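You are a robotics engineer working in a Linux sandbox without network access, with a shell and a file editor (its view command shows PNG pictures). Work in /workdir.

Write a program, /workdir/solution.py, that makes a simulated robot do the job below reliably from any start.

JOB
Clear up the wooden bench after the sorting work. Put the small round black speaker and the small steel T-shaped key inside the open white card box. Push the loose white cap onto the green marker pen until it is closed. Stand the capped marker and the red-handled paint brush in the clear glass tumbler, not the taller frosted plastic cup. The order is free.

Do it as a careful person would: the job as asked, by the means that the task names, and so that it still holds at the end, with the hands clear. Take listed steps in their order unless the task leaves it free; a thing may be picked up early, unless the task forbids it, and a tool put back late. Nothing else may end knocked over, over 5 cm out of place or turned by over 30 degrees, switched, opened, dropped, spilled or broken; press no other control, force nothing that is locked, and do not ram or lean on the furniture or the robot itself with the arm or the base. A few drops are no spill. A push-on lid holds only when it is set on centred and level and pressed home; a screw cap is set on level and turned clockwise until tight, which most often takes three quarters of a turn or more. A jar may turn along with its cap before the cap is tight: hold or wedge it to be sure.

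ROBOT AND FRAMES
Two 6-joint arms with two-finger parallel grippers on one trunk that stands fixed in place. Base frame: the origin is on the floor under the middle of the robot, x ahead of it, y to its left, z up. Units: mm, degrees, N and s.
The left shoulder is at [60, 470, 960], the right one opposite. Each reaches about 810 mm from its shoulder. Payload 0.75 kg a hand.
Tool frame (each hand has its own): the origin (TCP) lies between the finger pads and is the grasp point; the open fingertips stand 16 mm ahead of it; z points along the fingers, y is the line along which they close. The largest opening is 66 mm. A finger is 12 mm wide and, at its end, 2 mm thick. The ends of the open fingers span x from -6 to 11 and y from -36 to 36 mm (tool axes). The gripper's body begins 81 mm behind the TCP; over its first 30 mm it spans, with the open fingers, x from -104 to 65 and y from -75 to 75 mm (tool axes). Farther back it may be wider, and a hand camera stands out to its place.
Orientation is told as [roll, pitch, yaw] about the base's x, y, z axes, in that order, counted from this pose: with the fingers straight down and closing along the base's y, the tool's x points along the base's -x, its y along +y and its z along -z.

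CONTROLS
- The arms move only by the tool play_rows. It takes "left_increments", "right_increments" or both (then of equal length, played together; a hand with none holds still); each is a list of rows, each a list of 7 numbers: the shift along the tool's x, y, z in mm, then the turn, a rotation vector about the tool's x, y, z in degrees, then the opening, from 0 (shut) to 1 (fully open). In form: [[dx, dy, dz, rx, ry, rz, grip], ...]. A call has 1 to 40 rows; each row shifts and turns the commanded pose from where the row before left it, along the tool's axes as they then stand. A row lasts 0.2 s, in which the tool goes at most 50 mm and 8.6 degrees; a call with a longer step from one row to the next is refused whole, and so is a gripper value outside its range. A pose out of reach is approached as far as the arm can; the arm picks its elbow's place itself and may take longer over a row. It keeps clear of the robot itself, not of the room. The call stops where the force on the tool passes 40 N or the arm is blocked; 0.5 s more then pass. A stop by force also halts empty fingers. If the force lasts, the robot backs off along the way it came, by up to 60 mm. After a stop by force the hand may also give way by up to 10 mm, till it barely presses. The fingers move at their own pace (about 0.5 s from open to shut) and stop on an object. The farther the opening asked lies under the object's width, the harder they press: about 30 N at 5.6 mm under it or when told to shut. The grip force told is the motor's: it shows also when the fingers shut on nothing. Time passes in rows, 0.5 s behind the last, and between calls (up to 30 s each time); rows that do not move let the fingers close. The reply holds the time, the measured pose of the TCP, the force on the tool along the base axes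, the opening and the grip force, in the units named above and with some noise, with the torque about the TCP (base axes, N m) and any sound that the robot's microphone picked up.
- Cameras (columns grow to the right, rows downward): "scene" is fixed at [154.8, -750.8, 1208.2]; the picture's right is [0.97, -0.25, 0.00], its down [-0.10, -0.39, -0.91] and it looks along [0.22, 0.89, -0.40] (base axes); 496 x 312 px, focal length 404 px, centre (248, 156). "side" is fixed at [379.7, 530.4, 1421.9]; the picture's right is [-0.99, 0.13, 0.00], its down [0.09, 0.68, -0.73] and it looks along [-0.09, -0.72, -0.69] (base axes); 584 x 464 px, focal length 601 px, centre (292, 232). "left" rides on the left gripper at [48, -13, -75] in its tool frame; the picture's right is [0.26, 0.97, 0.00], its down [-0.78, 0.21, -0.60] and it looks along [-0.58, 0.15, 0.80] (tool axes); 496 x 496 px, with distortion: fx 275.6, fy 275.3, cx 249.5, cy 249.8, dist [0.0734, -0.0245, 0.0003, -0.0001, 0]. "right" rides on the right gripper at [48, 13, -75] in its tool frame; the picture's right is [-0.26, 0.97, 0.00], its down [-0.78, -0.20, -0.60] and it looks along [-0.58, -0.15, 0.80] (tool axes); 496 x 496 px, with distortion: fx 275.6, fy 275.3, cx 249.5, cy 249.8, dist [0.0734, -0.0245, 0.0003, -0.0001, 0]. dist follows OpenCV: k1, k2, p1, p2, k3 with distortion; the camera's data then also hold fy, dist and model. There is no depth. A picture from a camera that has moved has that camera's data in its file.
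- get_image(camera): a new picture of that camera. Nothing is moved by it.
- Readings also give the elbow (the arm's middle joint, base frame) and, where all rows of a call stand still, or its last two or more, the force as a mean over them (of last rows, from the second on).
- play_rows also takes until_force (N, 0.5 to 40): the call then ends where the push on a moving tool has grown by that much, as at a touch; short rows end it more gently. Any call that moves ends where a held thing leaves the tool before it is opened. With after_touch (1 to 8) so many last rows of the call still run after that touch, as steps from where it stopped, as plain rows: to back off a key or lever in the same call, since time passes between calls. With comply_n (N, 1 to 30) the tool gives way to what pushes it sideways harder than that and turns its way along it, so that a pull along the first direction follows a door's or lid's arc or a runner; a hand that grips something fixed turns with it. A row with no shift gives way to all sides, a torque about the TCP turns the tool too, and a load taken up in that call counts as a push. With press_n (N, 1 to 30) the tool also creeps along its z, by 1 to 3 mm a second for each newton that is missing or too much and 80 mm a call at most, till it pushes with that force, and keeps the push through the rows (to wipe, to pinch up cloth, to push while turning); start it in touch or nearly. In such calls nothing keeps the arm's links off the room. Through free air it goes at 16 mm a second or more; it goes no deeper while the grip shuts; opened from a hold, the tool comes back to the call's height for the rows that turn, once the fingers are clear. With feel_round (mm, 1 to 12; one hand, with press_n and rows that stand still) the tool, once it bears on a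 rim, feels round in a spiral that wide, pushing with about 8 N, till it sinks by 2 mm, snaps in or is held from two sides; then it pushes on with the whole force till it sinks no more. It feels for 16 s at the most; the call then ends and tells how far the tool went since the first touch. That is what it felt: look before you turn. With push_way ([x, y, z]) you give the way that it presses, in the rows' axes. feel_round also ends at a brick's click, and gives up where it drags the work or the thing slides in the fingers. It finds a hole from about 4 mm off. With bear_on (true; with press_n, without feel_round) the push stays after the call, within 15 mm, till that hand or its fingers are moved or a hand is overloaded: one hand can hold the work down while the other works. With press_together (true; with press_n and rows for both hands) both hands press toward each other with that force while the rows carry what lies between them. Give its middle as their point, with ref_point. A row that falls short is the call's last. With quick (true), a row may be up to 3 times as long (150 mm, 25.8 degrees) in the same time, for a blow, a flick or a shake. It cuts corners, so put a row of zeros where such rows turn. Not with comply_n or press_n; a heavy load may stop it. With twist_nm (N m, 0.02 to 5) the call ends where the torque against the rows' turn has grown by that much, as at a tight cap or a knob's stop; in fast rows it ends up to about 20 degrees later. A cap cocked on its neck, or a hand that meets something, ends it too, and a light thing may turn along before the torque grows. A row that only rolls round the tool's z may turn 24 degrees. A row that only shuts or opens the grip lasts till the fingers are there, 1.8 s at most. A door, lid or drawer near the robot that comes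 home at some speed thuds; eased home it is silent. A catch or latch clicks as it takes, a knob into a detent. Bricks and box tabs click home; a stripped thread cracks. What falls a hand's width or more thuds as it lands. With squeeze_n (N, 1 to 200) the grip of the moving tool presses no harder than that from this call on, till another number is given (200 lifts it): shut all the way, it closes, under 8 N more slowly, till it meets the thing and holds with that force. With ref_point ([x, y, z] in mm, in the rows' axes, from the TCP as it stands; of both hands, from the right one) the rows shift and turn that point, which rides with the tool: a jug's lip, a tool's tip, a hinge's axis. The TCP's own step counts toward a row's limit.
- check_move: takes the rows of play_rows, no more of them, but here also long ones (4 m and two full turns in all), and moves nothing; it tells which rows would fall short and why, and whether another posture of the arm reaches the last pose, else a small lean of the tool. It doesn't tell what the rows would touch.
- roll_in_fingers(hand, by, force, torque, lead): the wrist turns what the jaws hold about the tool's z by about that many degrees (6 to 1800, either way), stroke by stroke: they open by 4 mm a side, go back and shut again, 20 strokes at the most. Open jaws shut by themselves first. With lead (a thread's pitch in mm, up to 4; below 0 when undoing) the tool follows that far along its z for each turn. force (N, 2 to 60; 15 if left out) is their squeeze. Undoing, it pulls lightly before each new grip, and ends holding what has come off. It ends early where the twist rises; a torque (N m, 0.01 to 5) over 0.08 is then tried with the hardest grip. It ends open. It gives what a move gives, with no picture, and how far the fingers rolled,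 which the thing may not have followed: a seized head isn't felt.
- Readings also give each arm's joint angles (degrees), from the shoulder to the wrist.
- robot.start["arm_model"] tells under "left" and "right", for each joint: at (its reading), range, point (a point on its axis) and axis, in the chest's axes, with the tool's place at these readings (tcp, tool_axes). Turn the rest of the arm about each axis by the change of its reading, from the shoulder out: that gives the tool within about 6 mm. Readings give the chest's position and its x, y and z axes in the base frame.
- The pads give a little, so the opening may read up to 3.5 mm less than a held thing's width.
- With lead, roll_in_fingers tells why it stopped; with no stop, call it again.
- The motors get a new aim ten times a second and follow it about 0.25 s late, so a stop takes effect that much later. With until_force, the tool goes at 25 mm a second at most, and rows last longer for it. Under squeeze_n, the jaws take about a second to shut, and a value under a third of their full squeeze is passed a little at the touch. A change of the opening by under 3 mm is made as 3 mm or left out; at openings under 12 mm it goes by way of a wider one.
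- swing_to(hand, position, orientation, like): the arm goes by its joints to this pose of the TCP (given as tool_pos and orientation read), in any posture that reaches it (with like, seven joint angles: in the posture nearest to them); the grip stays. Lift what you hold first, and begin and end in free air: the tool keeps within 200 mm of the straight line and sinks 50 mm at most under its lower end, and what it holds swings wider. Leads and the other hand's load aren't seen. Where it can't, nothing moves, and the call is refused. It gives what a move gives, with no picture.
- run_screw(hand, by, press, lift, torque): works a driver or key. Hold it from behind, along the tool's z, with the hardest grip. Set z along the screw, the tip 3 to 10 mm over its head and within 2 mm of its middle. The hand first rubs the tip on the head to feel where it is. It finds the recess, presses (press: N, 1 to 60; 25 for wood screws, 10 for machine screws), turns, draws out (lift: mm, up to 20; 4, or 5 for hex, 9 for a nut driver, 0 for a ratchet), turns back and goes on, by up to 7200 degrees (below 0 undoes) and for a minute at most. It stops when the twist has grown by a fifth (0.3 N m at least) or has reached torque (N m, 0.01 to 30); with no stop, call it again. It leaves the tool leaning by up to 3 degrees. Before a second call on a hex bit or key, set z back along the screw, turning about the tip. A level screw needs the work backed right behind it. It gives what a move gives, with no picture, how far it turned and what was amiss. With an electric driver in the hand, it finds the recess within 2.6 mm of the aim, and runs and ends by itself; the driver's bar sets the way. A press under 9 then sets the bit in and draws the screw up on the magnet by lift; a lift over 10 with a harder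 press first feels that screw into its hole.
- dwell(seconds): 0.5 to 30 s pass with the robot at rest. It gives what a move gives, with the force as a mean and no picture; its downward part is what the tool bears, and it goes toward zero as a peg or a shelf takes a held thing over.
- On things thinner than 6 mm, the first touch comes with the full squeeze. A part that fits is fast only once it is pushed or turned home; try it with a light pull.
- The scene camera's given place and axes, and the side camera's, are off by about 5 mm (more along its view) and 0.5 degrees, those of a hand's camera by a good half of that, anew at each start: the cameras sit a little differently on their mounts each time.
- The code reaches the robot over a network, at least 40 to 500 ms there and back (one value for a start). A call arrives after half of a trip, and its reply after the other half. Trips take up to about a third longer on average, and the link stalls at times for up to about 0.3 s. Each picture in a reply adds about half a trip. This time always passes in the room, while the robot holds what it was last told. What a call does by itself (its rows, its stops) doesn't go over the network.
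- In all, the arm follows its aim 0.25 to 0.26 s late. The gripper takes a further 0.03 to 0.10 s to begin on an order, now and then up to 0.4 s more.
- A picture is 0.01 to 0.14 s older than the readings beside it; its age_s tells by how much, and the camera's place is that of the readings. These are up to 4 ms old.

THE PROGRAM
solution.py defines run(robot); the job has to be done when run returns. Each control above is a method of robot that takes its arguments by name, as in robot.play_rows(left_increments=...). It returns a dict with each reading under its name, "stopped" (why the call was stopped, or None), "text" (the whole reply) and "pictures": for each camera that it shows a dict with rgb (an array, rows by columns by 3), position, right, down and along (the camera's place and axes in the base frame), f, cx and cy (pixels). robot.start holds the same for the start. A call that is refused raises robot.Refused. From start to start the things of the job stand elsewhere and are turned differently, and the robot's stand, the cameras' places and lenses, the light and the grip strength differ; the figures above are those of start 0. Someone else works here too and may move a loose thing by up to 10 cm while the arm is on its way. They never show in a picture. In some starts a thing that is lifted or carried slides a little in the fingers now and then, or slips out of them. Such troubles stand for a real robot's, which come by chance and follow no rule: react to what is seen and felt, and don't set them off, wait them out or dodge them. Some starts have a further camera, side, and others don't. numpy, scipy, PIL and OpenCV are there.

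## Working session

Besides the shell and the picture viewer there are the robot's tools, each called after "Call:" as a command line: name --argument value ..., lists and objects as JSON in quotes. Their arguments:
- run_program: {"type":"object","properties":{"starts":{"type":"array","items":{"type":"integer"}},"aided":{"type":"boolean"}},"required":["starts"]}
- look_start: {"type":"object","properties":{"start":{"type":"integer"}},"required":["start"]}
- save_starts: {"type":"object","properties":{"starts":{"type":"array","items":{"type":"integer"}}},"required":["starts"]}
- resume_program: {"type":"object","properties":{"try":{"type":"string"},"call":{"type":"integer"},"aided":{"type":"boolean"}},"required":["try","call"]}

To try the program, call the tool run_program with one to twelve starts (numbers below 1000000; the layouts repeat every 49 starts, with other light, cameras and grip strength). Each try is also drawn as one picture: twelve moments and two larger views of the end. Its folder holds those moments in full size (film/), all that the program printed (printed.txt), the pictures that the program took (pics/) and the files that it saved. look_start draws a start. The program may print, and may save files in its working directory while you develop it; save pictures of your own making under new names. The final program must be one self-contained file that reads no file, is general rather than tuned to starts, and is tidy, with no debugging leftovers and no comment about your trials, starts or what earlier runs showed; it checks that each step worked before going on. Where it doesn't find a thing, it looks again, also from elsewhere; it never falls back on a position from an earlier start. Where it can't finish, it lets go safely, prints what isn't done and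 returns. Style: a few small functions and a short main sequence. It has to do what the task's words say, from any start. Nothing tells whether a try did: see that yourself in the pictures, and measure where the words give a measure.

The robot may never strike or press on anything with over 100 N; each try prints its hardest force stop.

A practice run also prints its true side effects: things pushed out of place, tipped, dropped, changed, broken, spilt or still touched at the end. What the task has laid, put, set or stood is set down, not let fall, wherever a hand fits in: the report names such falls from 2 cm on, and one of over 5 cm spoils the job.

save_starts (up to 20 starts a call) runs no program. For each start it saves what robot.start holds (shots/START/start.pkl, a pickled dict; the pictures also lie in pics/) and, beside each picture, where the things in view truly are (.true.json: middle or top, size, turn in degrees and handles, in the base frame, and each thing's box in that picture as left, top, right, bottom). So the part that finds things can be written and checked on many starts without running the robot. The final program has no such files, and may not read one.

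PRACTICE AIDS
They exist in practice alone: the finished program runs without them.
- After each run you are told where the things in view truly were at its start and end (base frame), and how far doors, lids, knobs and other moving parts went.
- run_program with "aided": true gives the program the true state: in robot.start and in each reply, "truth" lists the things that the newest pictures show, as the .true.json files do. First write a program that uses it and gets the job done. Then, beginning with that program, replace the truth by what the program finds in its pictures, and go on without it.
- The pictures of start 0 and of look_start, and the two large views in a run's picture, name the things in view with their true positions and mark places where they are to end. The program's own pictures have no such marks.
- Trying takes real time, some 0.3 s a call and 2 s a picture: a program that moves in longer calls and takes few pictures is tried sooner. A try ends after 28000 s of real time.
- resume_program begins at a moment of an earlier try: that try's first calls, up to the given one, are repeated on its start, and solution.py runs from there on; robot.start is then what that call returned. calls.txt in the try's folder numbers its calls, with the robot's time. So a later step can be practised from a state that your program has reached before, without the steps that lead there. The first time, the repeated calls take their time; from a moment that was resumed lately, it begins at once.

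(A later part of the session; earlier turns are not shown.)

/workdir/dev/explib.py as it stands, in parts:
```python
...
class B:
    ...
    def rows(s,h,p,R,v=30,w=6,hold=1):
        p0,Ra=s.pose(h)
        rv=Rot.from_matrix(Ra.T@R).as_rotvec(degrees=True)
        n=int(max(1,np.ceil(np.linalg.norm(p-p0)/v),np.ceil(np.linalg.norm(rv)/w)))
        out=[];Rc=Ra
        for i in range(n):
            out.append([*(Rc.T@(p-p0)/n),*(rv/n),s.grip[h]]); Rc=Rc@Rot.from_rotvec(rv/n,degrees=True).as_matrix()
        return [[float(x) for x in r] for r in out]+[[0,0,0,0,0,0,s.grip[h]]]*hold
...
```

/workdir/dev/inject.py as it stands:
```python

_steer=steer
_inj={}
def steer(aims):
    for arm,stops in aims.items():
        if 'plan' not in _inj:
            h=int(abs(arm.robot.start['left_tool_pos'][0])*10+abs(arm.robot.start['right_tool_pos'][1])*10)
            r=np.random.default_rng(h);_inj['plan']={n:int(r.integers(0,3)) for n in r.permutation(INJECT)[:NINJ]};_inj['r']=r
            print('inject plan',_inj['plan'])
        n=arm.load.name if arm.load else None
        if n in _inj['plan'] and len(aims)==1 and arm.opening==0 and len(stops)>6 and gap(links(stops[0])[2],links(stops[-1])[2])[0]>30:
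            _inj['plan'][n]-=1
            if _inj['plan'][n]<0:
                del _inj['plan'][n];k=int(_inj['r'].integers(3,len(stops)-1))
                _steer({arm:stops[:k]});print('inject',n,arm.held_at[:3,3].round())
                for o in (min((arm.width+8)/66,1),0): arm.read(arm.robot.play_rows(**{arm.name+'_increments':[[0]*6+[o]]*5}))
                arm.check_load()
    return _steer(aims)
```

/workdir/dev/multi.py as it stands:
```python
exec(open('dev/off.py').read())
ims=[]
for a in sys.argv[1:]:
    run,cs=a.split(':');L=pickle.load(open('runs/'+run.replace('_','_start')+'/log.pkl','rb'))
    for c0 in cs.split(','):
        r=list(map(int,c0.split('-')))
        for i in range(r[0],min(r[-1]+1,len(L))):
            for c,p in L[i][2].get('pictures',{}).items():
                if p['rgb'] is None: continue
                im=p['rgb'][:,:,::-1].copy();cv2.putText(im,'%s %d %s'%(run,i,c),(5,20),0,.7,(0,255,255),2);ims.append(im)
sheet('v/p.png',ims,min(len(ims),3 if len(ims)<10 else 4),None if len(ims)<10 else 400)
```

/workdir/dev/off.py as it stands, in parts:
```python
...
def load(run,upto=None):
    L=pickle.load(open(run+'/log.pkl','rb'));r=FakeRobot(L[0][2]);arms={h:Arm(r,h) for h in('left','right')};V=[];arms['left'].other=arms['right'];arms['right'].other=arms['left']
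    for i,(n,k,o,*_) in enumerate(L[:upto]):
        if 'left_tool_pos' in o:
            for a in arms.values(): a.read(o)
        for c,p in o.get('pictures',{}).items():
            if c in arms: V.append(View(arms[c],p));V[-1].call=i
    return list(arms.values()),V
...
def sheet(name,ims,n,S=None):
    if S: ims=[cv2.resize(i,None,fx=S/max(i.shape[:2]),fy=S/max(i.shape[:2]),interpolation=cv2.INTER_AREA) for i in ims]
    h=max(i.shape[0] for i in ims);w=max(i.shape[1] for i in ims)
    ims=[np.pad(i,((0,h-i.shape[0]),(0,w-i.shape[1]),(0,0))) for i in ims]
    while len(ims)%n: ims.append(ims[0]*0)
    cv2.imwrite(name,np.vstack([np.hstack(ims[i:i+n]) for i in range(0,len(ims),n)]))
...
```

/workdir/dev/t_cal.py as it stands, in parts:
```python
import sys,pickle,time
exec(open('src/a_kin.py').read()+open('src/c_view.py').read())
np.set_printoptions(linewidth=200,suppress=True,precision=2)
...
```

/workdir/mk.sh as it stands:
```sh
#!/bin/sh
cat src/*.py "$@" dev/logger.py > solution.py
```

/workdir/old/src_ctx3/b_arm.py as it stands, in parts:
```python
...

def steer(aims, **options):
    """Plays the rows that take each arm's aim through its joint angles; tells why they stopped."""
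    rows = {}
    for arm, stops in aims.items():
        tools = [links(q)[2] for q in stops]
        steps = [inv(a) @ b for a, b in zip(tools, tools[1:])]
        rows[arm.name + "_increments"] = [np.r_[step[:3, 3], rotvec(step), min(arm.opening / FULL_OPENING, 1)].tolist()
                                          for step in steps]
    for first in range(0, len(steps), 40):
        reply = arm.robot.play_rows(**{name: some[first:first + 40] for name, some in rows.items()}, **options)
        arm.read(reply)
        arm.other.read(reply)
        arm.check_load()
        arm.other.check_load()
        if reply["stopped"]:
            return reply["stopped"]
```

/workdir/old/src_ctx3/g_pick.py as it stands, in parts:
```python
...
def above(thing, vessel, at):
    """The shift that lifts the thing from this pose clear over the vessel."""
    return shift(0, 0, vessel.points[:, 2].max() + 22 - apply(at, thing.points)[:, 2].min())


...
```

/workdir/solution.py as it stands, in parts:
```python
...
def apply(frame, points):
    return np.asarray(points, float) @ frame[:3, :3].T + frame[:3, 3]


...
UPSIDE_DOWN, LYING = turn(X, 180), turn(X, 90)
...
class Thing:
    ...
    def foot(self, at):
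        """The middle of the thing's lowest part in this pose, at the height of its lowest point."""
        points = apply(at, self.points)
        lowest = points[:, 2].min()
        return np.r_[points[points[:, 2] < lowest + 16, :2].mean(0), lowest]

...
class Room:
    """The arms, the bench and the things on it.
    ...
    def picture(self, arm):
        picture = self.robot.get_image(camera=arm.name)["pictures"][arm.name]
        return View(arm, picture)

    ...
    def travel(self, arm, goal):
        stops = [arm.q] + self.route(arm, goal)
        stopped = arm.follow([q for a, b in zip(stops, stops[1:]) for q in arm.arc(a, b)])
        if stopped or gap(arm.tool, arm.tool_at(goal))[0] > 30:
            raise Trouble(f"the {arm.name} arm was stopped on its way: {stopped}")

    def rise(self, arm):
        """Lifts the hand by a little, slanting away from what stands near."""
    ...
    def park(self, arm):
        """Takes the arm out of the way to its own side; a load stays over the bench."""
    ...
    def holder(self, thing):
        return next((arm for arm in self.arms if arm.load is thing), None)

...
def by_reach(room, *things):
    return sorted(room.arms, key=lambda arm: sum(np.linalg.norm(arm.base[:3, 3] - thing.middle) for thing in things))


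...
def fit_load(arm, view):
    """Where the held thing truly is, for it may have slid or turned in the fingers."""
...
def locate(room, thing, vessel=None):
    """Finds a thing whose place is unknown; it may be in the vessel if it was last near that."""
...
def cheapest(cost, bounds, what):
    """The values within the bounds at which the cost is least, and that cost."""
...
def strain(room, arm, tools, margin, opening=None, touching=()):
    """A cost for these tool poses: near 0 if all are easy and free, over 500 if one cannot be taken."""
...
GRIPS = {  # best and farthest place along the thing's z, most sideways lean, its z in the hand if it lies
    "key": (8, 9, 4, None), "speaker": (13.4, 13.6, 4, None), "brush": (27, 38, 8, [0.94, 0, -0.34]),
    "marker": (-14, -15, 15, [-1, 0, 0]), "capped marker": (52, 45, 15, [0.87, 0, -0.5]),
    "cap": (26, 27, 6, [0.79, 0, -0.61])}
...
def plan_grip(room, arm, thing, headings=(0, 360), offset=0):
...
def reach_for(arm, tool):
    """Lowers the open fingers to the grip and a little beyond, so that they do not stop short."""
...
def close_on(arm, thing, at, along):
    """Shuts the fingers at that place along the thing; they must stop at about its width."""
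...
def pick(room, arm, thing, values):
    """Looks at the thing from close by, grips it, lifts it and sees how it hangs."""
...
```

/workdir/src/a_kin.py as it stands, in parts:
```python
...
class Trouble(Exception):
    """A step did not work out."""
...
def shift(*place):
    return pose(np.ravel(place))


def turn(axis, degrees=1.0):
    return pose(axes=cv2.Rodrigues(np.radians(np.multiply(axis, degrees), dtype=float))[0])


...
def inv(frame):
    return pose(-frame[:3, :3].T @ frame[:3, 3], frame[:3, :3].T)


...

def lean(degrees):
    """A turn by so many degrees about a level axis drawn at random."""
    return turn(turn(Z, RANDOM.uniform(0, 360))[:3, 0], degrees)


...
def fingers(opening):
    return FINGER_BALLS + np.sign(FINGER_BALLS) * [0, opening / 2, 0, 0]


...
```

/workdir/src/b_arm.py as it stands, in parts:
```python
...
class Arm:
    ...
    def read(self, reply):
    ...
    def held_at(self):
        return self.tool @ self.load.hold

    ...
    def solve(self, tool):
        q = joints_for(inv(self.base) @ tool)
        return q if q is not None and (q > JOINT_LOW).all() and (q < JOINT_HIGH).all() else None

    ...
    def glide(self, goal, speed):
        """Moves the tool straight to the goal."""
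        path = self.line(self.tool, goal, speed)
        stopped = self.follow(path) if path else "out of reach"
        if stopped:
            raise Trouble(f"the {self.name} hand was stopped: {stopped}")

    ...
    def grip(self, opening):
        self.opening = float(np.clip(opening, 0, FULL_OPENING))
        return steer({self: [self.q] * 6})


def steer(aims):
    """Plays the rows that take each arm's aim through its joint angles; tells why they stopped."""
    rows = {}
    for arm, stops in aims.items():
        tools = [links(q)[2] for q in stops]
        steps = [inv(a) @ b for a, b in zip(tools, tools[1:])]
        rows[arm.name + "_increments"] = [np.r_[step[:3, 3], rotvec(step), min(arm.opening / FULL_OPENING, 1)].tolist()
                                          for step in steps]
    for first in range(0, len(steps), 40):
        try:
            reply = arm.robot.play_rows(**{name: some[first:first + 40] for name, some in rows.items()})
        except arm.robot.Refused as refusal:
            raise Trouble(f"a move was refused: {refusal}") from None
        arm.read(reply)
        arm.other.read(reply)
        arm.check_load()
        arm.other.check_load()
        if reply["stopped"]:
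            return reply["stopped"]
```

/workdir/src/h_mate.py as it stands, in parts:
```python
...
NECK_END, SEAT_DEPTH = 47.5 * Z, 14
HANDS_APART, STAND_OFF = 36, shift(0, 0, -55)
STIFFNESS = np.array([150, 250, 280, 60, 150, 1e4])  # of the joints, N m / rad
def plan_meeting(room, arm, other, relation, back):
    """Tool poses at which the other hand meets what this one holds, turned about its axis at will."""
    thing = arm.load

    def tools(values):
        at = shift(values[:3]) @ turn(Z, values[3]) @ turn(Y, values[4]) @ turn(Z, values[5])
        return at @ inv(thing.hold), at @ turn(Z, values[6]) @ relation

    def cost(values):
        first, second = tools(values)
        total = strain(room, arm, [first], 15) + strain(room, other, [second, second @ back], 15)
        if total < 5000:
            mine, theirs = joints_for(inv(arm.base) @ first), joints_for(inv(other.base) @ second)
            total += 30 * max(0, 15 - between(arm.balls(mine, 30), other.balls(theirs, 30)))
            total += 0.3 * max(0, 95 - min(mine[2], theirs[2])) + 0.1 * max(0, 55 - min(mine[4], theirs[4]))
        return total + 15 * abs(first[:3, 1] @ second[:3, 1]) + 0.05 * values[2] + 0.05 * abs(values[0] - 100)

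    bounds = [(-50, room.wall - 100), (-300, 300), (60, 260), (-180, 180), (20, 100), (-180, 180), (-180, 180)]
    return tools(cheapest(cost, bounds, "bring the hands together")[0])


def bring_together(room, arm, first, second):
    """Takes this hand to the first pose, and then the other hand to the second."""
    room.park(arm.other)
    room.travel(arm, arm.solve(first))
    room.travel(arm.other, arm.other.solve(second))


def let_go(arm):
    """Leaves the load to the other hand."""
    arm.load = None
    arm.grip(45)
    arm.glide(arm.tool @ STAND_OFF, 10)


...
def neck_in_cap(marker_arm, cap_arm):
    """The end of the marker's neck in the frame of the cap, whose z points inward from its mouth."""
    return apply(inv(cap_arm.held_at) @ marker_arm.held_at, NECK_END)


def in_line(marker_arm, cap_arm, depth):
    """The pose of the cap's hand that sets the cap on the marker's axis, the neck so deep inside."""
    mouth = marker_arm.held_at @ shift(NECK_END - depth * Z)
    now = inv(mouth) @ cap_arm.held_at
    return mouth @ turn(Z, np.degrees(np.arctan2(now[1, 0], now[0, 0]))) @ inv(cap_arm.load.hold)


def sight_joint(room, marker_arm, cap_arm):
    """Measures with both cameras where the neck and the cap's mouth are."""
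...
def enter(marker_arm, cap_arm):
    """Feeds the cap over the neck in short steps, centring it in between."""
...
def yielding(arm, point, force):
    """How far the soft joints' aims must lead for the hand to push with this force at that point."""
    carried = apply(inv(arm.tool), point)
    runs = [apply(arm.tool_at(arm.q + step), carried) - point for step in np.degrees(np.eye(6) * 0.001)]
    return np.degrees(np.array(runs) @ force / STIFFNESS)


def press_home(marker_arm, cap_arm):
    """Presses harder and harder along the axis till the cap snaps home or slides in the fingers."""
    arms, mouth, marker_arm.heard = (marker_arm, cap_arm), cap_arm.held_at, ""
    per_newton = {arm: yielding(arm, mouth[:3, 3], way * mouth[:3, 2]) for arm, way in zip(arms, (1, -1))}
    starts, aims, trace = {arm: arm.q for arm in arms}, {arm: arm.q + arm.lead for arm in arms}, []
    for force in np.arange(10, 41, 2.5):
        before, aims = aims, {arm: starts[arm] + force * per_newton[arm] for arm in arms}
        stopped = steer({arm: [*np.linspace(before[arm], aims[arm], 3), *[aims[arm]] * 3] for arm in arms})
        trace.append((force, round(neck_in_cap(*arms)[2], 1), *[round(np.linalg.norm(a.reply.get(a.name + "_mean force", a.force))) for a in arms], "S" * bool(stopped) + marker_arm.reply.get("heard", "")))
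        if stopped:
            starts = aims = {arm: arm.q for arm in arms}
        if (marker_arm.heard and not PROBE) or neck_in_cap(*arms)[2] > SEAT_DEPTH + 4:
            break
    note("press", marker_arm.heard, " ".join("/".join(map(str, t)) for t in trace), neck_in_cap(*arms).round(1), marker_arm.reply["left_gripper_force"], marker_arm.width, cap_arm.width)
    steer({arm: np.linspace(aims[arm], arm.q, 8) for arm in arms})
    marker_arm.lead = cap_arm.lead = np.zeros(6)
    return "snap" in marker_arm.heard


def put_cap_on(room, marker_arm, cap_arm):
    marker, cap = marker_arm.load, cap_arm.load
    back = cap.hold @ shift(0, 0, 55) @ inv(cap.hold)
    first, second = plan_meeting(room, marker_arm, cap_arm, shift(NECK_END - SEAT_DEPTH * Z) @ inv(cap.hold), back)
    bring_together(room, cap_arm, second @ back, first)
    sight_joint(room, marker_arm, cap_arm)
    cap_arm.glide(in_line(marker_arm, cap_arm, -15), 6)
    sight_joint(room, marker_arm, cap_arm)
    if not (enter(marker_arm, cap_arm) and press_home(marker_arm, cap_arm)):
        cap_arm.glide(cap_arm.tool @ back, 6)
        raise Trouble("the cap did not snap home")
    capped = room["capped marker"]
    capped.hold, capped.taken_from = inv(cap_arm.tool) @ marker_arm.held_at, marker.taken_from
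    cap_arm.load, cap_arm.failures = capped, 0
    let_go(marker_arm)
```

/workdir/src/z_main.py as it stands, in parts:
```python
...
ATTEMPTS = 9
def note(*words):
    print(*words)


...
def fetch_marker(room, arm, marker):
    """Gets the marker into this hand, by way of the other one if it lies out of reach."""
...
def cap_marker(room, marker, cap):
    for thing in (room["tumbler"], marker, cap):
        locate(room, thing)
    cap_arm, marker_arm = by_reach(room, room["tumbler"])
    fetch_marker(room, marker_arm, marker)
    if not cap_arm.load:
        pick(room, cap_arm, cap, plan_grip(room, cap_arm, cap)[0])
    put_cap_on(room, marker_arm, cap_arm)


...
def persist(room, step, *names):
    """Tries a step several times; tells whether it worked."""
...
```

View /workdir/v/p.png

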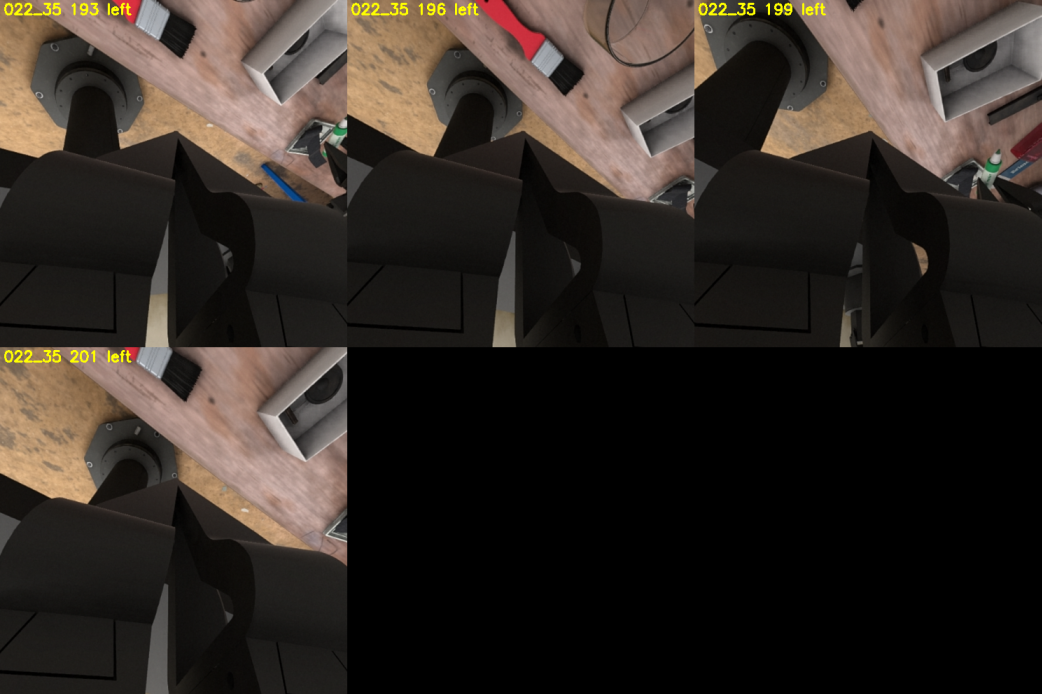

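```bash
cd /workdir; export OMP_NUM_THREADS=1
python3 - <<'E'
def sub(f,a,b):
    s=open(f).read(); assert s.count(a)==1,(f,a,s.count(a)); open(f,'w').write(s.replace(a,b))
f='src/h_mate.py'
sub(f,'''        return total + 15 * abs(first[:3, 1] @ second[:3, 1]) + 0.05 * values[2] + 0.05 * abs(values[0] - 100)
''','''        total += 0.1 * (max(0, 100 - first[0, 3]) + max(0, 100 - (second @ back)[0, 3]))
        return total + 15 * abs(first[:3, 1] @ second[:3, 1]) + 0.05 * values[2]
''')
sub(f,'(20, 100), (-180','(20, 90), (-180')
s=open(f).read()
s=s[:s.index('def press_home')]+'''def press_home(marker_arm, cap_arm):
    """Presses harder and harder along the axis till the cap snaps home or something slides in the fingers.

    Gives how deep the neck went under the lightest push, and whether the snap was heard.
    """
    arms, mouth, marker_arm.heard = (marker_arm, cap_arm), cap_arm.held_at, ""
    per_newton = {arm: yielding(arm, mouth[:3, 3], way * mouth[:3, 2]) for arm, way in zip(arms, (1, -1))}
    starts, aims, depths = {arm: arm.q for arm in arms}, {arm: arm.q + arm.lead for arm in arms}, []
    for force in np.arange(10, 41, 2.5):
        before, aims = aims, {arm: starts[arm] + force * per_newton[arm] for arm in arms}
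        if steer({arm: [*np.linspace(before[arm], aims[arm], 3), *[aims[arm]] * 3] for arm in arms}):
            starts = aims = {arm: arm.q for arm in arms}
        depths.append(neck_in_cap(*arms)[2])
        if marker_arm.heard or depths[-1] > SEAT_DEPTH + 4 or PROBE:
            break
    note("press", marker_arm.heard, force, np.round(depths, 1), marker_arm.reply["left_gripper_force"], marker_arm.width, cap_arm.width)
    steer({arm: np.linspace(aims[arm], arm.q, 8) for arm in arms})
    marker_arm.lead = cap_arm.lead = np.zeros(6)
    return depths[0], "snap" in marker_arm.heard


def take_lengthwise(room, marker_arm, cap_arm):
    """Leaves the cap loose on the neck and moves that hand's grip on to the barrel."""
    cap_arm.load = None
    cap_arm.grip(32)
    at = fit_load(marker_arm, room.picture(marker_arm))
    spin = turn(Z, twist_of(inv(at) @ cap_arm.tool))
    reach_for(cap_arm, at @ spin @ shift(0, 0, BARREL_GRIP) @ UPSIDE_DOWN)
    close_on(cap_arm, room["capped marker"], at, BARREL_GRIP)


def put_cap_on(room, marker_arm, cap_arm):
    """Leaves marker and cap together in the cap's hand; tells whether the cap has snapped home."""
    marker, cap, capped = marker_arm.load, cap_arm.load, room["capped marker"]
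    back = cap.hold @ shift(0, 0, 55) @ inv(cap.hold)
    first, second = plan_meeting(room, marker_arm, cap_arm, shift(NECK_END - SEAT_DEPTH * Z) @ inv(cap.hold), back)
    bring_together(room, cap_arm, second @ back, first)
    sight_joint(room, marker_arm, cap_arm)
    cap_arm.glide(in_line(marker_arm, cap_arm, -15), 6)
    sight_joint(room, marker_arm, cap_arm)
    depth, snapped = press_home(marker_arm, cap_arm) if enter(marker_arm, cap_arm) else (0, False)
    if snapped:
        capped.hold = inv(cap_arm.tool) @ marker_arm.held_at
        cap_arm.load, cap_arm.failures = capped, 0
    elif depth > SEAT_DEPTH - 4 and cap.hold[2, 2] < -0.9:
        take_lengthwise(room, marker_arm, cap_arm)
    else:
        cap_arm.glide(cap_arm.tool @ back, 6)
        raise Trouble("the cap did not go onto the marker")
    capped.taken_from = cap.taken_from
    let_go(marker_arm)
    return snapped


def press_with_palm(room, arm):
    """Closes a cap too tight for the fingers: the marker stands on the bench, and the loose grip slides down it."""
    capped = arm.load
    capped.hold = inv(arm.tool) @ fit_load(arm, room.picture(arm))

    def tool(x, y, heading, height):
        return shift(x, y, height - capped.points[:, 2].min()) @ turn(Z, heading) @ inv(capped.hold)

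    def cost(values):
        return (strain(room, arm, [tool(*values, height) for height in (50, -40)], 8, 40, ("bench",))
                + 0.05 * np.hypot(*(values[:2] - capped.taken_from[:2, 3])))

    spot = cheapest(cost, [(60, 160), (-200, 200), (0, 360)], "stand the marker on the bench")[0]
    room.park(arm.other)
    room.travel(arm, arm.solve(tool(*spot, 50)))
    arm.glide(tool(*spot, 0), 8)
    note("palm", capped.hold[:3, 2:].T.round(2), arm.width, arm.tool[:3, 3].round())
    arm.heard, arm.lead = "", np.zeros(6)
    for _ in range(3):
        if "snap" not in arm.heard:
            s = steer({arm: [arm.q] * 30}, press_n=30, squeeze_n=5)
            note("palm", s, arm.heard, arm.width, arm.tool[:3, 3].round(), arm.reply["text"][:200].replace("\\n", " "))
    room.picture(arm)
    arm.load, arm.opening = None, 30
    steer({arm: [arm.q] * 6}, squeeze_n=200)
    arm.glide(tool(*spot, GRIPS[capped.name][0] - BARREL_GRIP), 8)
    close_on(arm, capped, tool(*spot, 0) @ capped.hold, GRIPS[capped.name][0])
    room.rise(arm)
    if "snap" not in arm.heard:
        raise Trouble("the cap did not snap home")


'''
s=s.replace('HANDS_APART, STAND_OFF = 36,','BARREL_GRIP = 25\nHANDS_APART, STAND_OFF = 36,')
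s=s.replace('''    now = inv(mouth) @ cap_arm.held_at
    return mouth @ turn(Z, np.degrees(np.arctan2(now[1, 0], now[0, 0]))) @ inv(cap_arm.load.hold)''','''    return mouth @ turn(Z, twist_of(inv(mouth) @ cap_arm.held_at)) @ inv(cap_arm.load.hold)''')
open(f,'w').write(s)
sub('src/a_kin.py','''def lean(degrees)''','''def twist_of(frame):
    """Where the frame's x points, as seen from above."""
    return np.degrees(np.arctan2(frame[1, 0], frame[0, 0]))


def lean(degrees)''')
sub('src/b_arm.py','def steer(aims):','def steer(aims, **options):')
sub('src/b_arm.py','for name, some in rows.items()})','for name, some in rows.items()}, **options)')
sub('src/z_main.py','''    for thing in (room["tumbler"], marker, cap):
        locate(room, thing)
    cap_arm, marker_arm = by_reach(room, room["tumbler"])
    fetch_marker(room, marker_arm, marker)
    if not cap_arm.load:
        pick(room, cap_arm, cap, plan_grip(room, cap_arm, cap)[0])
    put_cap_on(room, marker_arm, cap_arm)
''','''    if not room.holder(room["capped marker"]):
        for thing in (room["tumbler"], marker, cap):
            locate(room, thing)
        cap_arm, marker_arm = by_reach(room, room["tumbler"])
        fetch_marker(room, marker_arm, marker)
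        if not cap_arm.load:
            pick(room, cap_arm, cap, plan_grip(room, cap_arm, cap)[0])
        if put_cap_on(room, marker_arm, cap_arm):
            return
    press_with_palm(room, room.holder(room["capped marker"]))
''')
E
sed -i 's/def steer(aims):/def steer(aims,**o):/; s/return _steer(aims)/return _steer(aims,**o)/' dev/inject.py
cat > dev/only_cap.py <<'E'

PROBE=True;ATTEMPTS=2
def run(robot):
    room = Room(robot)
    persist(room, take_stock) and persist(room, cap_marker, "marker", "cap") and persist(room, stow, "capped marker", "tumbler")
    persist(room, park_both)
E
./mk.sh dev/only_cap.py; python3 -c "import ast;ast.parse(open('solution.py').read())"
```

```text
(no output)
```

Call:
run_program --starts '[39,28]'

```text
start 39: the program ran to its end; ended at 473 s after 191 calls; force stops 3, the hardest at 40 N; side effects: none; picture: runs/023_start39/film.png
truly, at the start (base frame, mm): small black speaker middle [455.0, -129.0, 742.0], turned -125.0 degrees; white card insert top [514.0, -19.0, 736.0], turned -31.0 degrees; small steel t key middle [495.0, -209.0, 738.0], turned 152.0 degrees; green marker middle [395.0, -25.0, 743.0], turned 0.0 degrees; glass tumbler middle [550.0, 130.0, 780.0], turned -90.0 degrees; narrow red paint brush middle [419.0, 251.0, 741.0], turned -108.0 degrees; marker cap middle [395.0, 102.0, 752.0], turned -90.0 degrees; pale grey light switch middle [477.0, -302.0, 740.0], turned -73.0 degrees; white card insert middle [514.0, -19.0, 763.0], turned -31.0 degrees; black webbing strap middle [466.0, -338.0, 743.0], its own corners [[464.0, -465.0, 735.0], [456.0, -305.0, 747.0], [437.0, -282.0, 741.0], [434.0, -458.0, 735.0]], 88% lying open; frosted plastic cup middle [638.0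, 110.0, 797.0], turned -90.0 degrees; black three-way socket wrench middle [565.0, 285.0, 742.0], turned -90.0 degrees; black trim bar middle [620.0, -170.0, 741.0], turned 0.0 degrees; red perfume bottle middle [621.0, -271.0, 749.0], turned 35.0 degrees
truly, at the end (base frame, mm): small black speaker middle [455.0, -129.0, 742.0], turned -125.0 degrees; white card insert top [514.0, -19.0, 736.0], turned -31.0 degrees; small steel t key middle [495.0, -209.0, 738.0], turned 152.0 degrees; green marker middle [442.0, 65.0, 743.0], turned -75.0 degrees; glass tumbler middle [550.0, 130.0, 780.0], turned -90.0 degrees; narrow red paint brush middle [419.0, 251.0, 741.0], turned -108.0 degrees; black webbing strap middle [466.0, -338.0, 743.0], its own corners [[464.0, -465.0, 735.0], [456.0, -305.0, 747.0], [437.0, -282.0, 741.0], [434.0, -458.0, 735.0]], 88% lying open; pale grey light switch middle [477.0, -302.0, 740.0], turned -73.0 degrees; black power adapter middle [501.0, -539.0, 749.0], turned 176.0 degrees; big led bulb middle [570.0, -483.0, 765.0], turned -76.0 degrees; black three-way socket wrench middle [565.0, 285.0, 742.0], turned -90.0 degrees; blue plastic clip middle [524.0, -581.0, 744.0], turned -178.0 degrees; blue bottle opener middle [596.0, -343.0, 736.0], turned -150.0 degrees
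truly, parts that move: perfume bottle sprayer slides from 0 (shut) to 2 (open) mm: -0 at the start, -0 to -0 on the way, -0 at the end
130 TROUBLE the fingers missed the capped marker
190 TROUBLE the cap is not to be seen

start 28: the program ran to its end; ended at 434 s after 153 calls; force stops 1, the hardest at 40 N; side effects: none; picture: runs/023_start28/film.png
truly, at the start (base frame, mm): small black speaker middle [390.0, -140.0, 742.0], turned 151.0 degrees; white card insert top [443.0, -30.0, 736.0], turned 79.0 degrees; small steel t key middle [452.0, -180.0, 738.0], turned -81.0 degrees; green marker middle [345.0, -25.0, 743.0], turned 0.0 degrees; glass tumbler middle [500.0, 130.0, 780.0], turned -90.0 degrees; narrow red paint brush middle [395.0, 184.0, 741.0], turned 99.0 degrees; marker cap middle [345.0, 102.0, 752.0], turned -90.0 degrees; white card insert middle [443.0, -30.0, 763.0], turned 79.0 degrees; frosted plastic cup middle [588.0, 110.0, 797.0], turned -90.0 degrees; black three-way socket wrench middle [515.0, 285.0, 742.0], turned -90.0 degrees; pale grey light switch middle [427.0, -302.0, 740.0], turned -73.0 degrees; black webbing strap middle [416.0, -338.0, 743.0], its own corners [[414.0, -466.0, 735.0], [406.0, -305.0, 747.0], [387.0, -282.0, 741.0], [384.0, -459.0, 735.0]], 88% lying open; black trim bar middle [570.0, -170.0, 741.0], turned 0.0 degrees; red perfume bottle middle [571.0, -271.0, 749.0], turned 35.0 degrees; perfume bottle sprayer middle [612.0, -242.0, 749.0], slid to -0.0 (shut 0.0, open 2.0); blue bottle opener middle [545.0, -343.0, 736.0], turned -150.0 degrees
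truly, at the end (base frame, mm): small black speaker middle [390.0, -140.0, 742.0], turned 151.0 degrees; white card insert top [443.0, -30.0, 736.0], turned 79.0 degrees; small steel t key middle [452.0, -180.0, 738.0], turned -81.0 degrees; green marker middle [402.0, 66.0, 788.0], turned 20.0 degrees; glass tumbler middle [500.0, 130.0, 780.0], turned -90.0 degrees; narrow red paint brush middle [395.0, 184.0, 741.0], turned 99.0 degrees; black webbing strap middle [416.0, -338.0, 743.0], its own corners [[414.0, -466.0, 735.0], [406.0, -305.0, 747.0], [387.0, -282.0, 741.0], [384.0, -459.0, 735.0]], 88% lying open; pale grey light switch middle [427.0, -302.0, 740.0], turned -73.0 degrees; black power adapter middle [451.0, -539.0, 749.0], turned 176.0 degrees; marker cap middle [402.0, 67.0, 842.0], turned -72.0 degrees; big led bulb middle [520.0, -483.0, 765.0], turned -76.0 degrees; black three-way socket wrench middle [515.0, 285.0, 742.0], turned -90.0 degrees; blue bottle opener middle [545.0, -343.0, 736.0], turned -150.0 degrees; red perfume bottle middle [571.0, -271.0, 749.0], turned 35.0 degrees; white power adapter middle [468.0, -643.0, 748.0], turned -79.0 degrees
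truly, parts that move: perfume bottle sprayer slides from 0 (shut) to 2 (open) mm: -0 at the start, -0 to -0 on the way, -0 at the end
122 TROUBLE the fingers missed the capped marker
152 TROUBLE the marker is not to be seen
```

```bash
cd /workdir; export OMP_NUM_THREADS=1; for s in 39 28; do grep -A14 " press " runs/023_start$s/notes.txt | cut -c1-330 | sed 's/  */ /g'; echo; done; python3 dev/multi.py 023_39:108-130 023_28:100-122;python3 -c "
import cv2;i=cv2.imread('v/p.png');cv2.imwrite('v/p.png',cv2.resize(i,None,fx=.8,fy=.8,interpolation=cv2.INTER_AREA))"
```

```text
109 press 10.0 [12.3] 22.2 15.7 15.9
112 load marker 0.81 [2.5 2.6] 2
116 width 16.2 17.0
119 load capped marker 0.85 [3.8 2.3] 2
119 stand the marker on the bench [ 60. 115. 61.] 2.4
122 palm [[ 0.02 -0.03 -1. ]
 [ 2.53 -0.17 19.63]] 15.7 [ 61. 119. 77.]
123 palm stopped in row 14 (left hand): the force on the tool passed its limit at 40 N (the readings are from after the stop); the commanded pose is now the measured one 17.1 [ 69. 109. 51.] clock: 345.8 left_tool_pos: [452.6, 101.6, 785.5] left_orientation: [-3.9, 3.6, 56.2] left_wrist_force: [-4.2, 3.8, 3.1] left_mean force:
124 palm stopped in row 11 (left hand): the force on the tool passed its limit at 40 N (the readings are from after the stop); the commanded pose is now the measured one 17.1 [81. 96. 51.] clock: 348.8 left_tool_pos: [465.5, 89.7, 785.5] left_orientation: [-7.9, 4.2, 56.1] left_wrist_force: [5.0, -4.8, 0.7] left_mean force: [-1
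125 palm stopped in row 9 (left hand): the force on the tool passed its limit at 40 N (the readings are from after the stop); the commanded pose is now the measured one 17.7 [92. 79. 51.] clock: 351.2 left_tool_pos: [476.3, 72.2, 784.9] left_orientation: [-10.8, 4.8, 55.8] left_wrist_force: [10.1, -9.6, 2.3] left_mean force: [-
129 width 0.0 17.0
130 TROUBLE the fingers missed the capped marker
160 id marker [0.43, 0.2]
190 id cap []
190 TROUBLE the cap is not to be seen

101 press 10.0 [11.9] 32.7 15.6 15.8
104 load marker 0.81 [0.8 0.6] 2
108 width 16.0 17.0
111 load capped marker 0.79 [0.6 2.3] 2
111 stand the marker on the bench [ 62. 45. 110.] 3.0
114 palm [[ 0. 0.03 -1. ]
 [ 1.22 -0.08 21.35]] 15.6 [62. 43. 76.]
115 palm None 16.3 [69. 31. 51.] clock: 349.7 left_tool_pos: [405.7, 67.2, 788.3] left_orientation: [-1.1, -4.1, -62.2] left_wrist_force: [-8.7, 8.4, 36.0] left_mean force: [-4.61, 4.28, 29.15] left_torque: [0.72, 0.49, -0.07] left_w
116 palm stopped in row 6 (left hand): the force on the tool passed its limit at 40 N (the readings are from after the stop); the commanded pose is now the measured one 16.3 [69. 30. 52.] clock: 351.8 left_tool_pos: [406.1, 66.9, 788.7] left_orientation: [-1.1, -4.2, -62.2] left_wrist_force: [-3.2, 4.6, 0.3] left_mean force: [-
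117 palm stopped in row 6 (left hand): the held thing left the tool; the commanded pose is now the measured one 11.6 [75. 19. 53.] clock: 353.8 left_tool_pos: [412.4, 56.0, 789.7] left_orientation: [-0.5, -7.0, -62.3] left_wrist_force: [7.2, -10.8, 1.6] left_mean force: [-8.12, 9.17, 10.72] left_torque: [0.17, 0.0, -0.01] left_
121 width 10.6 17.0
122 TROUBLE the fingers missed the capped marker
152 id marker []
152 TROUBLE the marker is not to be seen
```

View /workdir/v/p.png

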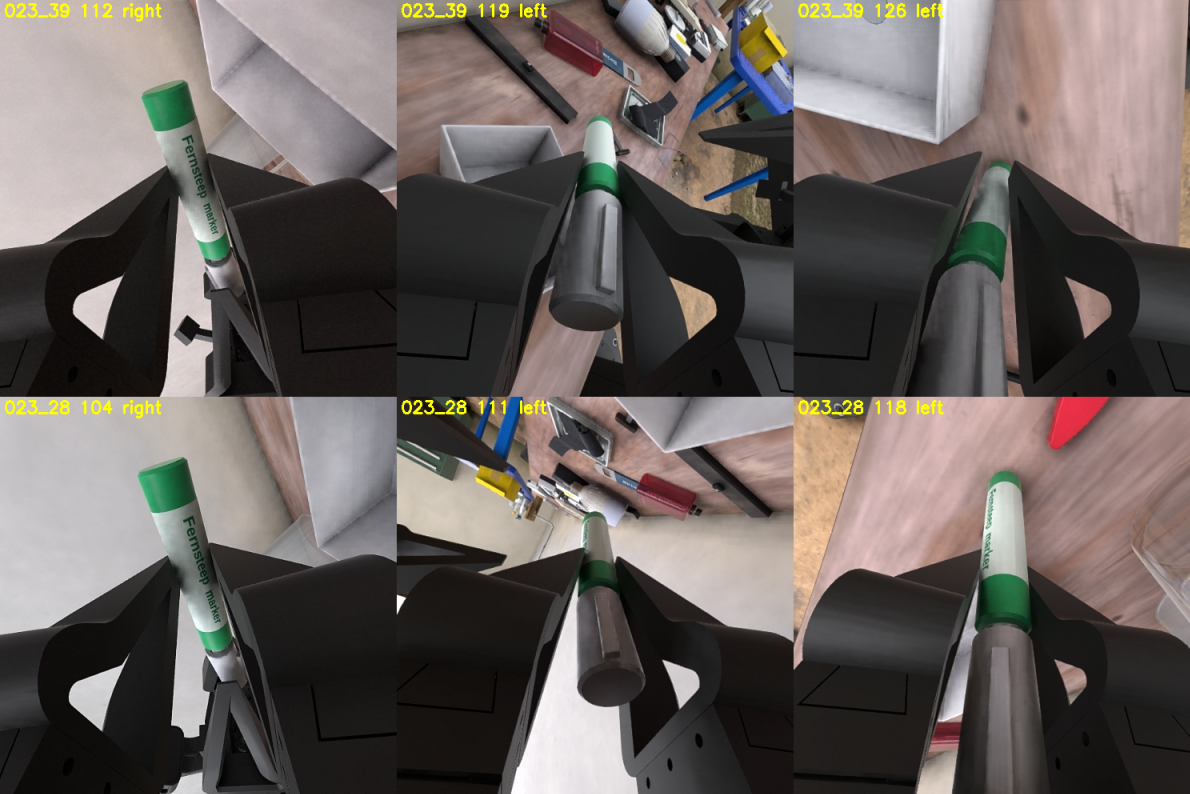

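```bash
cd /workdir; export OMP_NUM_THREADS=1
python3 - <<'E'
def sub(f,a,b):
    s=open(f).read(); assert s.count(a)==1,(f,a,s.count(a)); open(f,'w').write(s.replace(a,b))
f='src/h_mate.py'
s=open(f).read()
a,b=s.index('def press_home'),s.index('def take_lengthwise')
s=s[:a]+'''def press_home(ways, point, depth):
    """Pushes at the point, each hand its way, harder and harder till the cap snaps or something slides.

    depth() tells how deep the neck is in the cap. Gives that at the lightest push, and whether it snapped.
    """
    per_newton, listener = {arm: yielding(arm, point, way) for arm, way in ways.items()}, next(iter(ways))
    starts, aims, depths = {arm: arm.q for arm in ways}, {arm: arm.q + arm.lead for arm in ways}, []
    listener.heard, trace = "", []
    for force in np.arange(10, 46, 2.5):
        before, aims = aims, {arm: starts[arm] + force * per_newton[arm] for arm in ways}
        stopped = steer({arm: [*np.linspace(before[arm], aims[arm], 3), *[aims[arm]] * 3] for arm in ways})
        depths.append(depth())
        trace.append((*listener.tool[:2, 3].round().tolist(), *np.round(listener.reply.get(listener.name + "_mean force", listener.force)).tolist()))
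        if stopped:
            starts = aims = {arm: arm.q for arm in ways}
        if listener.heard or depths[-1] > SEAT_DEPTH + 4 or PROBE and len(ways) == 2:
            break
    note("press", listener.heard, force, np.round(depths, 1), listener.reply["left_gripper_force"], listener.width, trace)
    steer({arm: np.linspace(aims[arm], arm.q, 8) for arm in ways})
    for arm in ways:
        arm.lead = np.zeros(6)
    return depths[0], "snap" in listener.heard


'''+s[b:]
s=s.replace('''    depth, snapped = press_home(marker_arm, cap_arm) if enter(marker_arm, cap_arm) else (0, False)
''','''    depth, snapped = 0, False
    if enter(marker_arm, cap_arm):
        axis, mouth = cap_arm.held_at[:3, 2:].T
        depth, snapped = press_home({marker_arm: axis, cap_arm: -axis}, mouth, lambda: neck_in_cap(marker_arm, cap_arm)[2])
''')
a=s.index('    arm.glide(tool(*spot, 0), 8)')
s=s[:a]+'''    arm.glide(tool(*spot, 6), 8)
    arm.glide(tool(*spot, -2), 3)
    standing, length = shift(0, 0, -capped.foot(arm.held_at)[2]) @ arm.held_at, 2 * capped.half[2]
    palm = apply(standing, capped.centre) + length / 2 * Z
    note("palm", capped.hold[:3, 2:].T.round(2).tolist(), arm.width, arm.tool[:3, 3].round())
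    arm.load = None
    arm.grip(25)
    arm.glide(shift(0, 0, length + 1 - PALM_DEPTH - arm.tool[2, 3]) @ arm.tool, 3)
    snapped = press_home({arm: -Z}, palm, lambda: SEAT_DEPTH + length - PALM_DEPTH - arm.tool[2, 3])[1]
    room.picture(arm)
    arm.glide(shift(0, 0, GRIPS[capped.name][0] - BARREL_GRIP) @ standing @ inv(capped.hold), 5)
    if not snapped:
        raise Trouble("the cap did not snap home")
    close_on(arm, capped, standing, GRIPS[capped.name][0])
    room.rise(arm)


'''
s=s.replace('BARREL_GRIP = 25','BARREL_GRIP, PALM_DEPTH = 25, 74')
s=s.replace('the marker stands on the bench, and the loose grip slides down it','stands the marker on the bench and pushes on it from above')
open(f,'w').write(s)
sub('src/b_arm.py','def steer(aims, **options):','def steer(aims):')
sub('src/b_arm.py','for name, some in rows.items()}, **options)','for name, some in rows.items()})')
E
sed -i 's/ATTEMPTS=2/ATTEMPTS=1/' dev/only_cap.py; ./mk.sh dev/only_cap.py; python3 -c "import ast;ast.parse(open('solution.py').read())"
```

```text
(no output)
```

Call:
run_program --starts '[39,28]'

```text
start 39: the program ran to its end; ended at 416 s after 149 calls; force stops 0; side effects: none; picture: runs/024_start39/film.png
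truly, at the start (base frame, mm): small black speaker middle [455.0, -129.0, 742.0], turned -125.0 degrees; white card insert top [514.0, -19.0, 736.0], turned -31.0 degrees; small steel t key middle [495.0, -209.0, 738.0], turned 152.0 degrees; green marker middle [395.0, -25.0, 743.0], turned 0.0 degrees; glass tumbler middle [550.0, 130.0, 780.0], turned -90.0 degrees; narrow red paint brush middle [419.0, 251.0, 741.0], turned -108.0 degrees; marker cap middle [395.0, 102.0, 752.0], turned -90.0 degrees; pale grey light switch middle [477.0, -302.0, 740.0], turned -73.0 degrees; white card insert middle [514.0, -19.0, 763.0], turned -31.0 degrees; black webbing strap middle [466.0, -338.0, 743.0], its own corners [[464.0, -465.0, 735.0], [456.0, -305.0, 747.0], [437.0, -282.0, 741.0], [434.0, -458.0, 735.0]], 88% lying open; frosted plastic cup middle [638.0, 110.0, 797.0], turned -90.0 degrees; black three-way socket wrench middle [565.0, 285.0, 742.0], turned -90.0 degrees; black trim bar middle [620.0, -170.0, 741.0], turned 0.0 degrees; red perfume bottle middle [621.0, -271.0, 749.0], turned 35.0 degrees
truly, at the end (base frame, mm): small black speaker middle [455.0, -129.0, 742.0], turned -125.0 degrees; white card insert top [514.0, -19.0, 736.0], turned -31.0 degrees; small steel t key middle [495.0, -209.0, 738.0], turned 152.0 degrees; green marker middle [533.0, 144.0, 801.0], turned 110.0 degrees; glass tumbler middle [550.0, 130.0, 780.0], turned -90.0 degrees; narrow red paint brush middle [419.0, 251.0, 741.0], turned -108.0 degrees; black webbing strap middle [466.0, -338.0, 743.0], its own corners [[464.0, -465.0, 735.0], [456.0, -305.0, 747.0], [437.0, -282.0, 741.0], [434.0, -458.0, 735.0]], 88% lying open; pale grey light switch middle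 [477.0, -302.0, 740.0], turned -73.0 degrees; marker cap middle [523.0, 150.0, 852.0], turned 82.0 degrees; black power adapter middle [501.0, -539.0, 749.0], turned 176.0 degrees; black three-way socket wrench middle [565.0, 285.0, 742.0], turned -90.0 degrees; big led bulb middle [570.0, -483.0, 765.0], turned -76.0 degrees; blue plastic clip middle [524.0, -581.0, 744.0], turned -178.0 degrees
truly, parts that move: perfume bottle sprayer slides from 0 (shut) to 2 (open) mm: -0 at the start, -0 to -0 on the way, -0 at the end

start 28: the program ran to its end; ended at 407 s after 142 calls; force stops 2, the hardest at 46 N; side effects: none; picture: runs/024_start28/film.png
truly, at the start (base frame, mm): small black speaker middle [390.0, -140.0, 742.0], turned 151.0 degrees; white card insert top [443.0, -30.0, 736.0], turned 79.0 degrees; small steel t key middle [452.0, -180.0, 738.0], turned -81.0 degrees; green marker middle [345.0, -25.0, 743.0], turned 0.0 degrees; glass tumbler middle [500.0, 130.0, 780.0], turned -90.0 degrees; narrow red paint brush middle [395.0, 184.0, 741.0], turned 99.0 degrees; marker cap middle [345.0, 102.0, 752.0], turned -90.0 degrees; white card insert middle [443.0, -30.0, 763.0], turned 79.0 degrees; frosted plastic cup middle [588.0, 110.0, 797.0], turned -90.0 degrees; black three-way socket wrench middle [515.0, 285.0, 742.0], turned -90.0 degrees; pale grey light switch middle [427.0, -302.0, 740.0], turned -73.0 degrees; black webbing strap middle [416.0, -338.0, 743.0], its own corners [[414.0, -466.0, 735.0], [406.0, -305.0, 747.0], [387.0, -282.0, 741.0], [384.0, -459.0, 735.0]], 88% lying open; black trim bar middle [570.0, -170.0, 741.0], turned 0.0 degrees; red perfume bottle middle [571.0, -271.0,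 749.0], turned 35.0 degrees; perfume bottle sprayer middle [612.0, -242.0, 749.0], slid to -0.0 (shut 0.0, open 2.0); blue bottle opener middle [545.0, -343.0, 736.0], turned -150.0 degrees
truly, at the end (base frame, mm): small black speaker middle [390.0, -140.0, 742.0], turned 151.0 degrees; white card insert top [443.0, -30.0, 736.0], turned 79.0 degrees; small steel t key middle [452.0, -180.0, 738.0], turned -81.0 degrees; green marker middle [394.0, 78.0, 788.0], turned 162.0 degrees; glass tumbler middle [500.0, 130.0, 780.0], turned -90.0 degrees; narrow red paint brush middle [395.0, 184.0, 741.0], turned 99.0 degrees; black webbing strap middle [416.0, -338.0, 743.0], its own corners [[414.0, -466.0, 735.0], [406.0, -305.0, 747.0], [387.0, -282.0, 741.0], [384.0, -459.0, 735.0]], 88% lying open; pale grey light switch middle [427.0, -302.0, 740.0], turned -73.0 degrees; black power adapter middle [451.0, -539.0, 749.0], turned 176.0 degrees; marker cap middle [395.0, 78.0, 842.0], turned 128.0 degrees; big led bulb middle [520.0, -483.0, 765.0], turned -76.0 degrees; black three-way socket wrench middle [515.0, 285.0, 742.0], turned -90.0 degrees; blue bottle opener middle [545.0, -343.0, 736.0], turned -150.0 degrees; red perfume bottle middle [571.0, -271.0, 749.0], turned 35.0 degrees; white power adapter middle [468.0, -643.0, 748.0], turned -79.0 degrees
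truly, parts that move: perfume bottle sprayer slides from 0 (shut) to 2 (open) mm: -0 at the start, -0 to -0 on the way, -0 at the end
141 TROUBLE the cap did not snap home
```

```bash
cd /workdir; for s in 39 28; do grep -A14 " press " runs/024_start$s/notes.txt | grep -v "take the\|put " | cut -c1-600 | sed 's/  */ /g; s/\.0\([,)]\)/\1/g; s/, /,/g'; echo; done
```

```text
106 press 10.0 [12.9] 21.6 15.7 [(104,-10,-4,-14,-6)]
109 load marker 0.77 [1.6 0.7] 2
113 width 15.7 17.0
116 load capped marker 0.86 [2.9 0.2] 2
116 stand the marker on the bench [ 60. 109. 56.] 2.6
120 palm [[-0,0,-1.0],[-1.75,0.63,25.73]] 15.7 [ 59. 107. 78.]
127 press snap 20.0 [11.4 11.7 11.7 12.1 12.4] 0.2 25.8 [(60,106,2,0,7),(60,107,5,-3,10),(59,108,-6,7,11),(59,108,7,-5,15),(58,108,10,-7,17)]
131 width 16.2 17.0
135 look tumbler 0.74 [0.1 0.5]
135 load capped marker 0.88 [4.1 0.4] 2
140 look tumbler 0.93 [0.3 0.5]
145 look tumbler 0.9 [0.7 0.6]
148 look tumbler 0.58 [7. 2.1]
148 inside capped marker 0.94 [-10. 15. 13.] 13

106 press 10.0 [13.1] 33.1 15.6 [(103,-39,-5,-21,-3)]
109 load marker 0.77 [2. 0.7] 2
113 width 16.0 17.0
116 load capped marker 0.87 [2.2 2. ] 2
116 stand the marker on the bench [ 60. 80. 262.] 2.9
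121 palm [[-0.01,-0.03,-1.0],[0.86,0.45,20.36]] 15.6 [60. 78. 76.]
138 press 45.0 [11.6 11.7 12.2 12.7 12.7 12.4 12.6 12.6 12.6 12.6 12.7 12.8 12.9 11.9 12.2] 0.1 25.5 [(61,78,4,-4,7),(59,78,-3,3,8),(59,78,4,-4,10),(59,78,4,-5,13),(59,78,13,-13,16),(58,79,0,-0,17),(57,78,3,-4,19),(57,78,6,-8,23),(56,78,8,-9,25),(56,78,6,-7,27),(56,77,13,-15,30),(55,78,5,-5,31),(55,78,7,-7,33),(56,77,-5,6,2),(53,75,16,-17,34)]
141 TROUBLE the cap did not snap home
```

```bash
cd /workdir; export OMP_NUM_THREADS=1; python3 - <<'E'
exec(open('dev/off.py').read())
ims=[]
for run,cs in (('024_start39',(116,129)),('024_start28',(116,140))):
    L=pickle.load(open('runs/'+run+'/log.pkl','rb'))
    for c in cs:
        for i in (c,c-1,c+1):
            p=L[i][2].get('pictures',{}).get('left')
            if p and p['rgb'] is not None:
                im=(255*(p['rgb'][130:496,130:380,::-1]/255)**.6).astype('u1');ims.append(cv2.resize(im,None,fx=1.5,fy=1.5,interpolation=cv2.INTER_CUBIC));break
    for i in range(118,cs[1]): 
        o=L[i][2]
        if 'left_orientation' in o and i%3==0: print(run,i,o['left_orientation'],o['left_torque'],end=';')
sheet('v/p.png',ims,4)
E
```

```text
024_start39 120 [1.0, 2.1, 50.4] [0.33, 0.25, 0.02];024_start39 123 [0.7, 2.1, 50.4] [-0.28, -0.25, 0.02];024_start39 126 [0.8, 2.1, 50.4] [0.33, 0.3, -0.07];024_start28 120 [-4.9, -3.3, -92.0] [0.18, 0.06, -0.05];024_start28 123 [-5.0, -3.4, -91.0] [0.2, 0.29, -0.07];024_start28 126 [-5.1, -3.3, -91.4] [0.05, -0.06, -0.09];024_start28 129 [-5.1, -3.3, -91.6] [-0.21, -0.36, -0.06];024_start28 132 [-5.2, -3.3, -91.7] [0.26, 0.1, -0.13];024_start28 135 [-5.4, -3.4, -91.8] [0.33, 0.06, -0.17];024_start28 138 [-5.2, -3.9, -91.8] [-0.11, -0.16, 0.03];
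```

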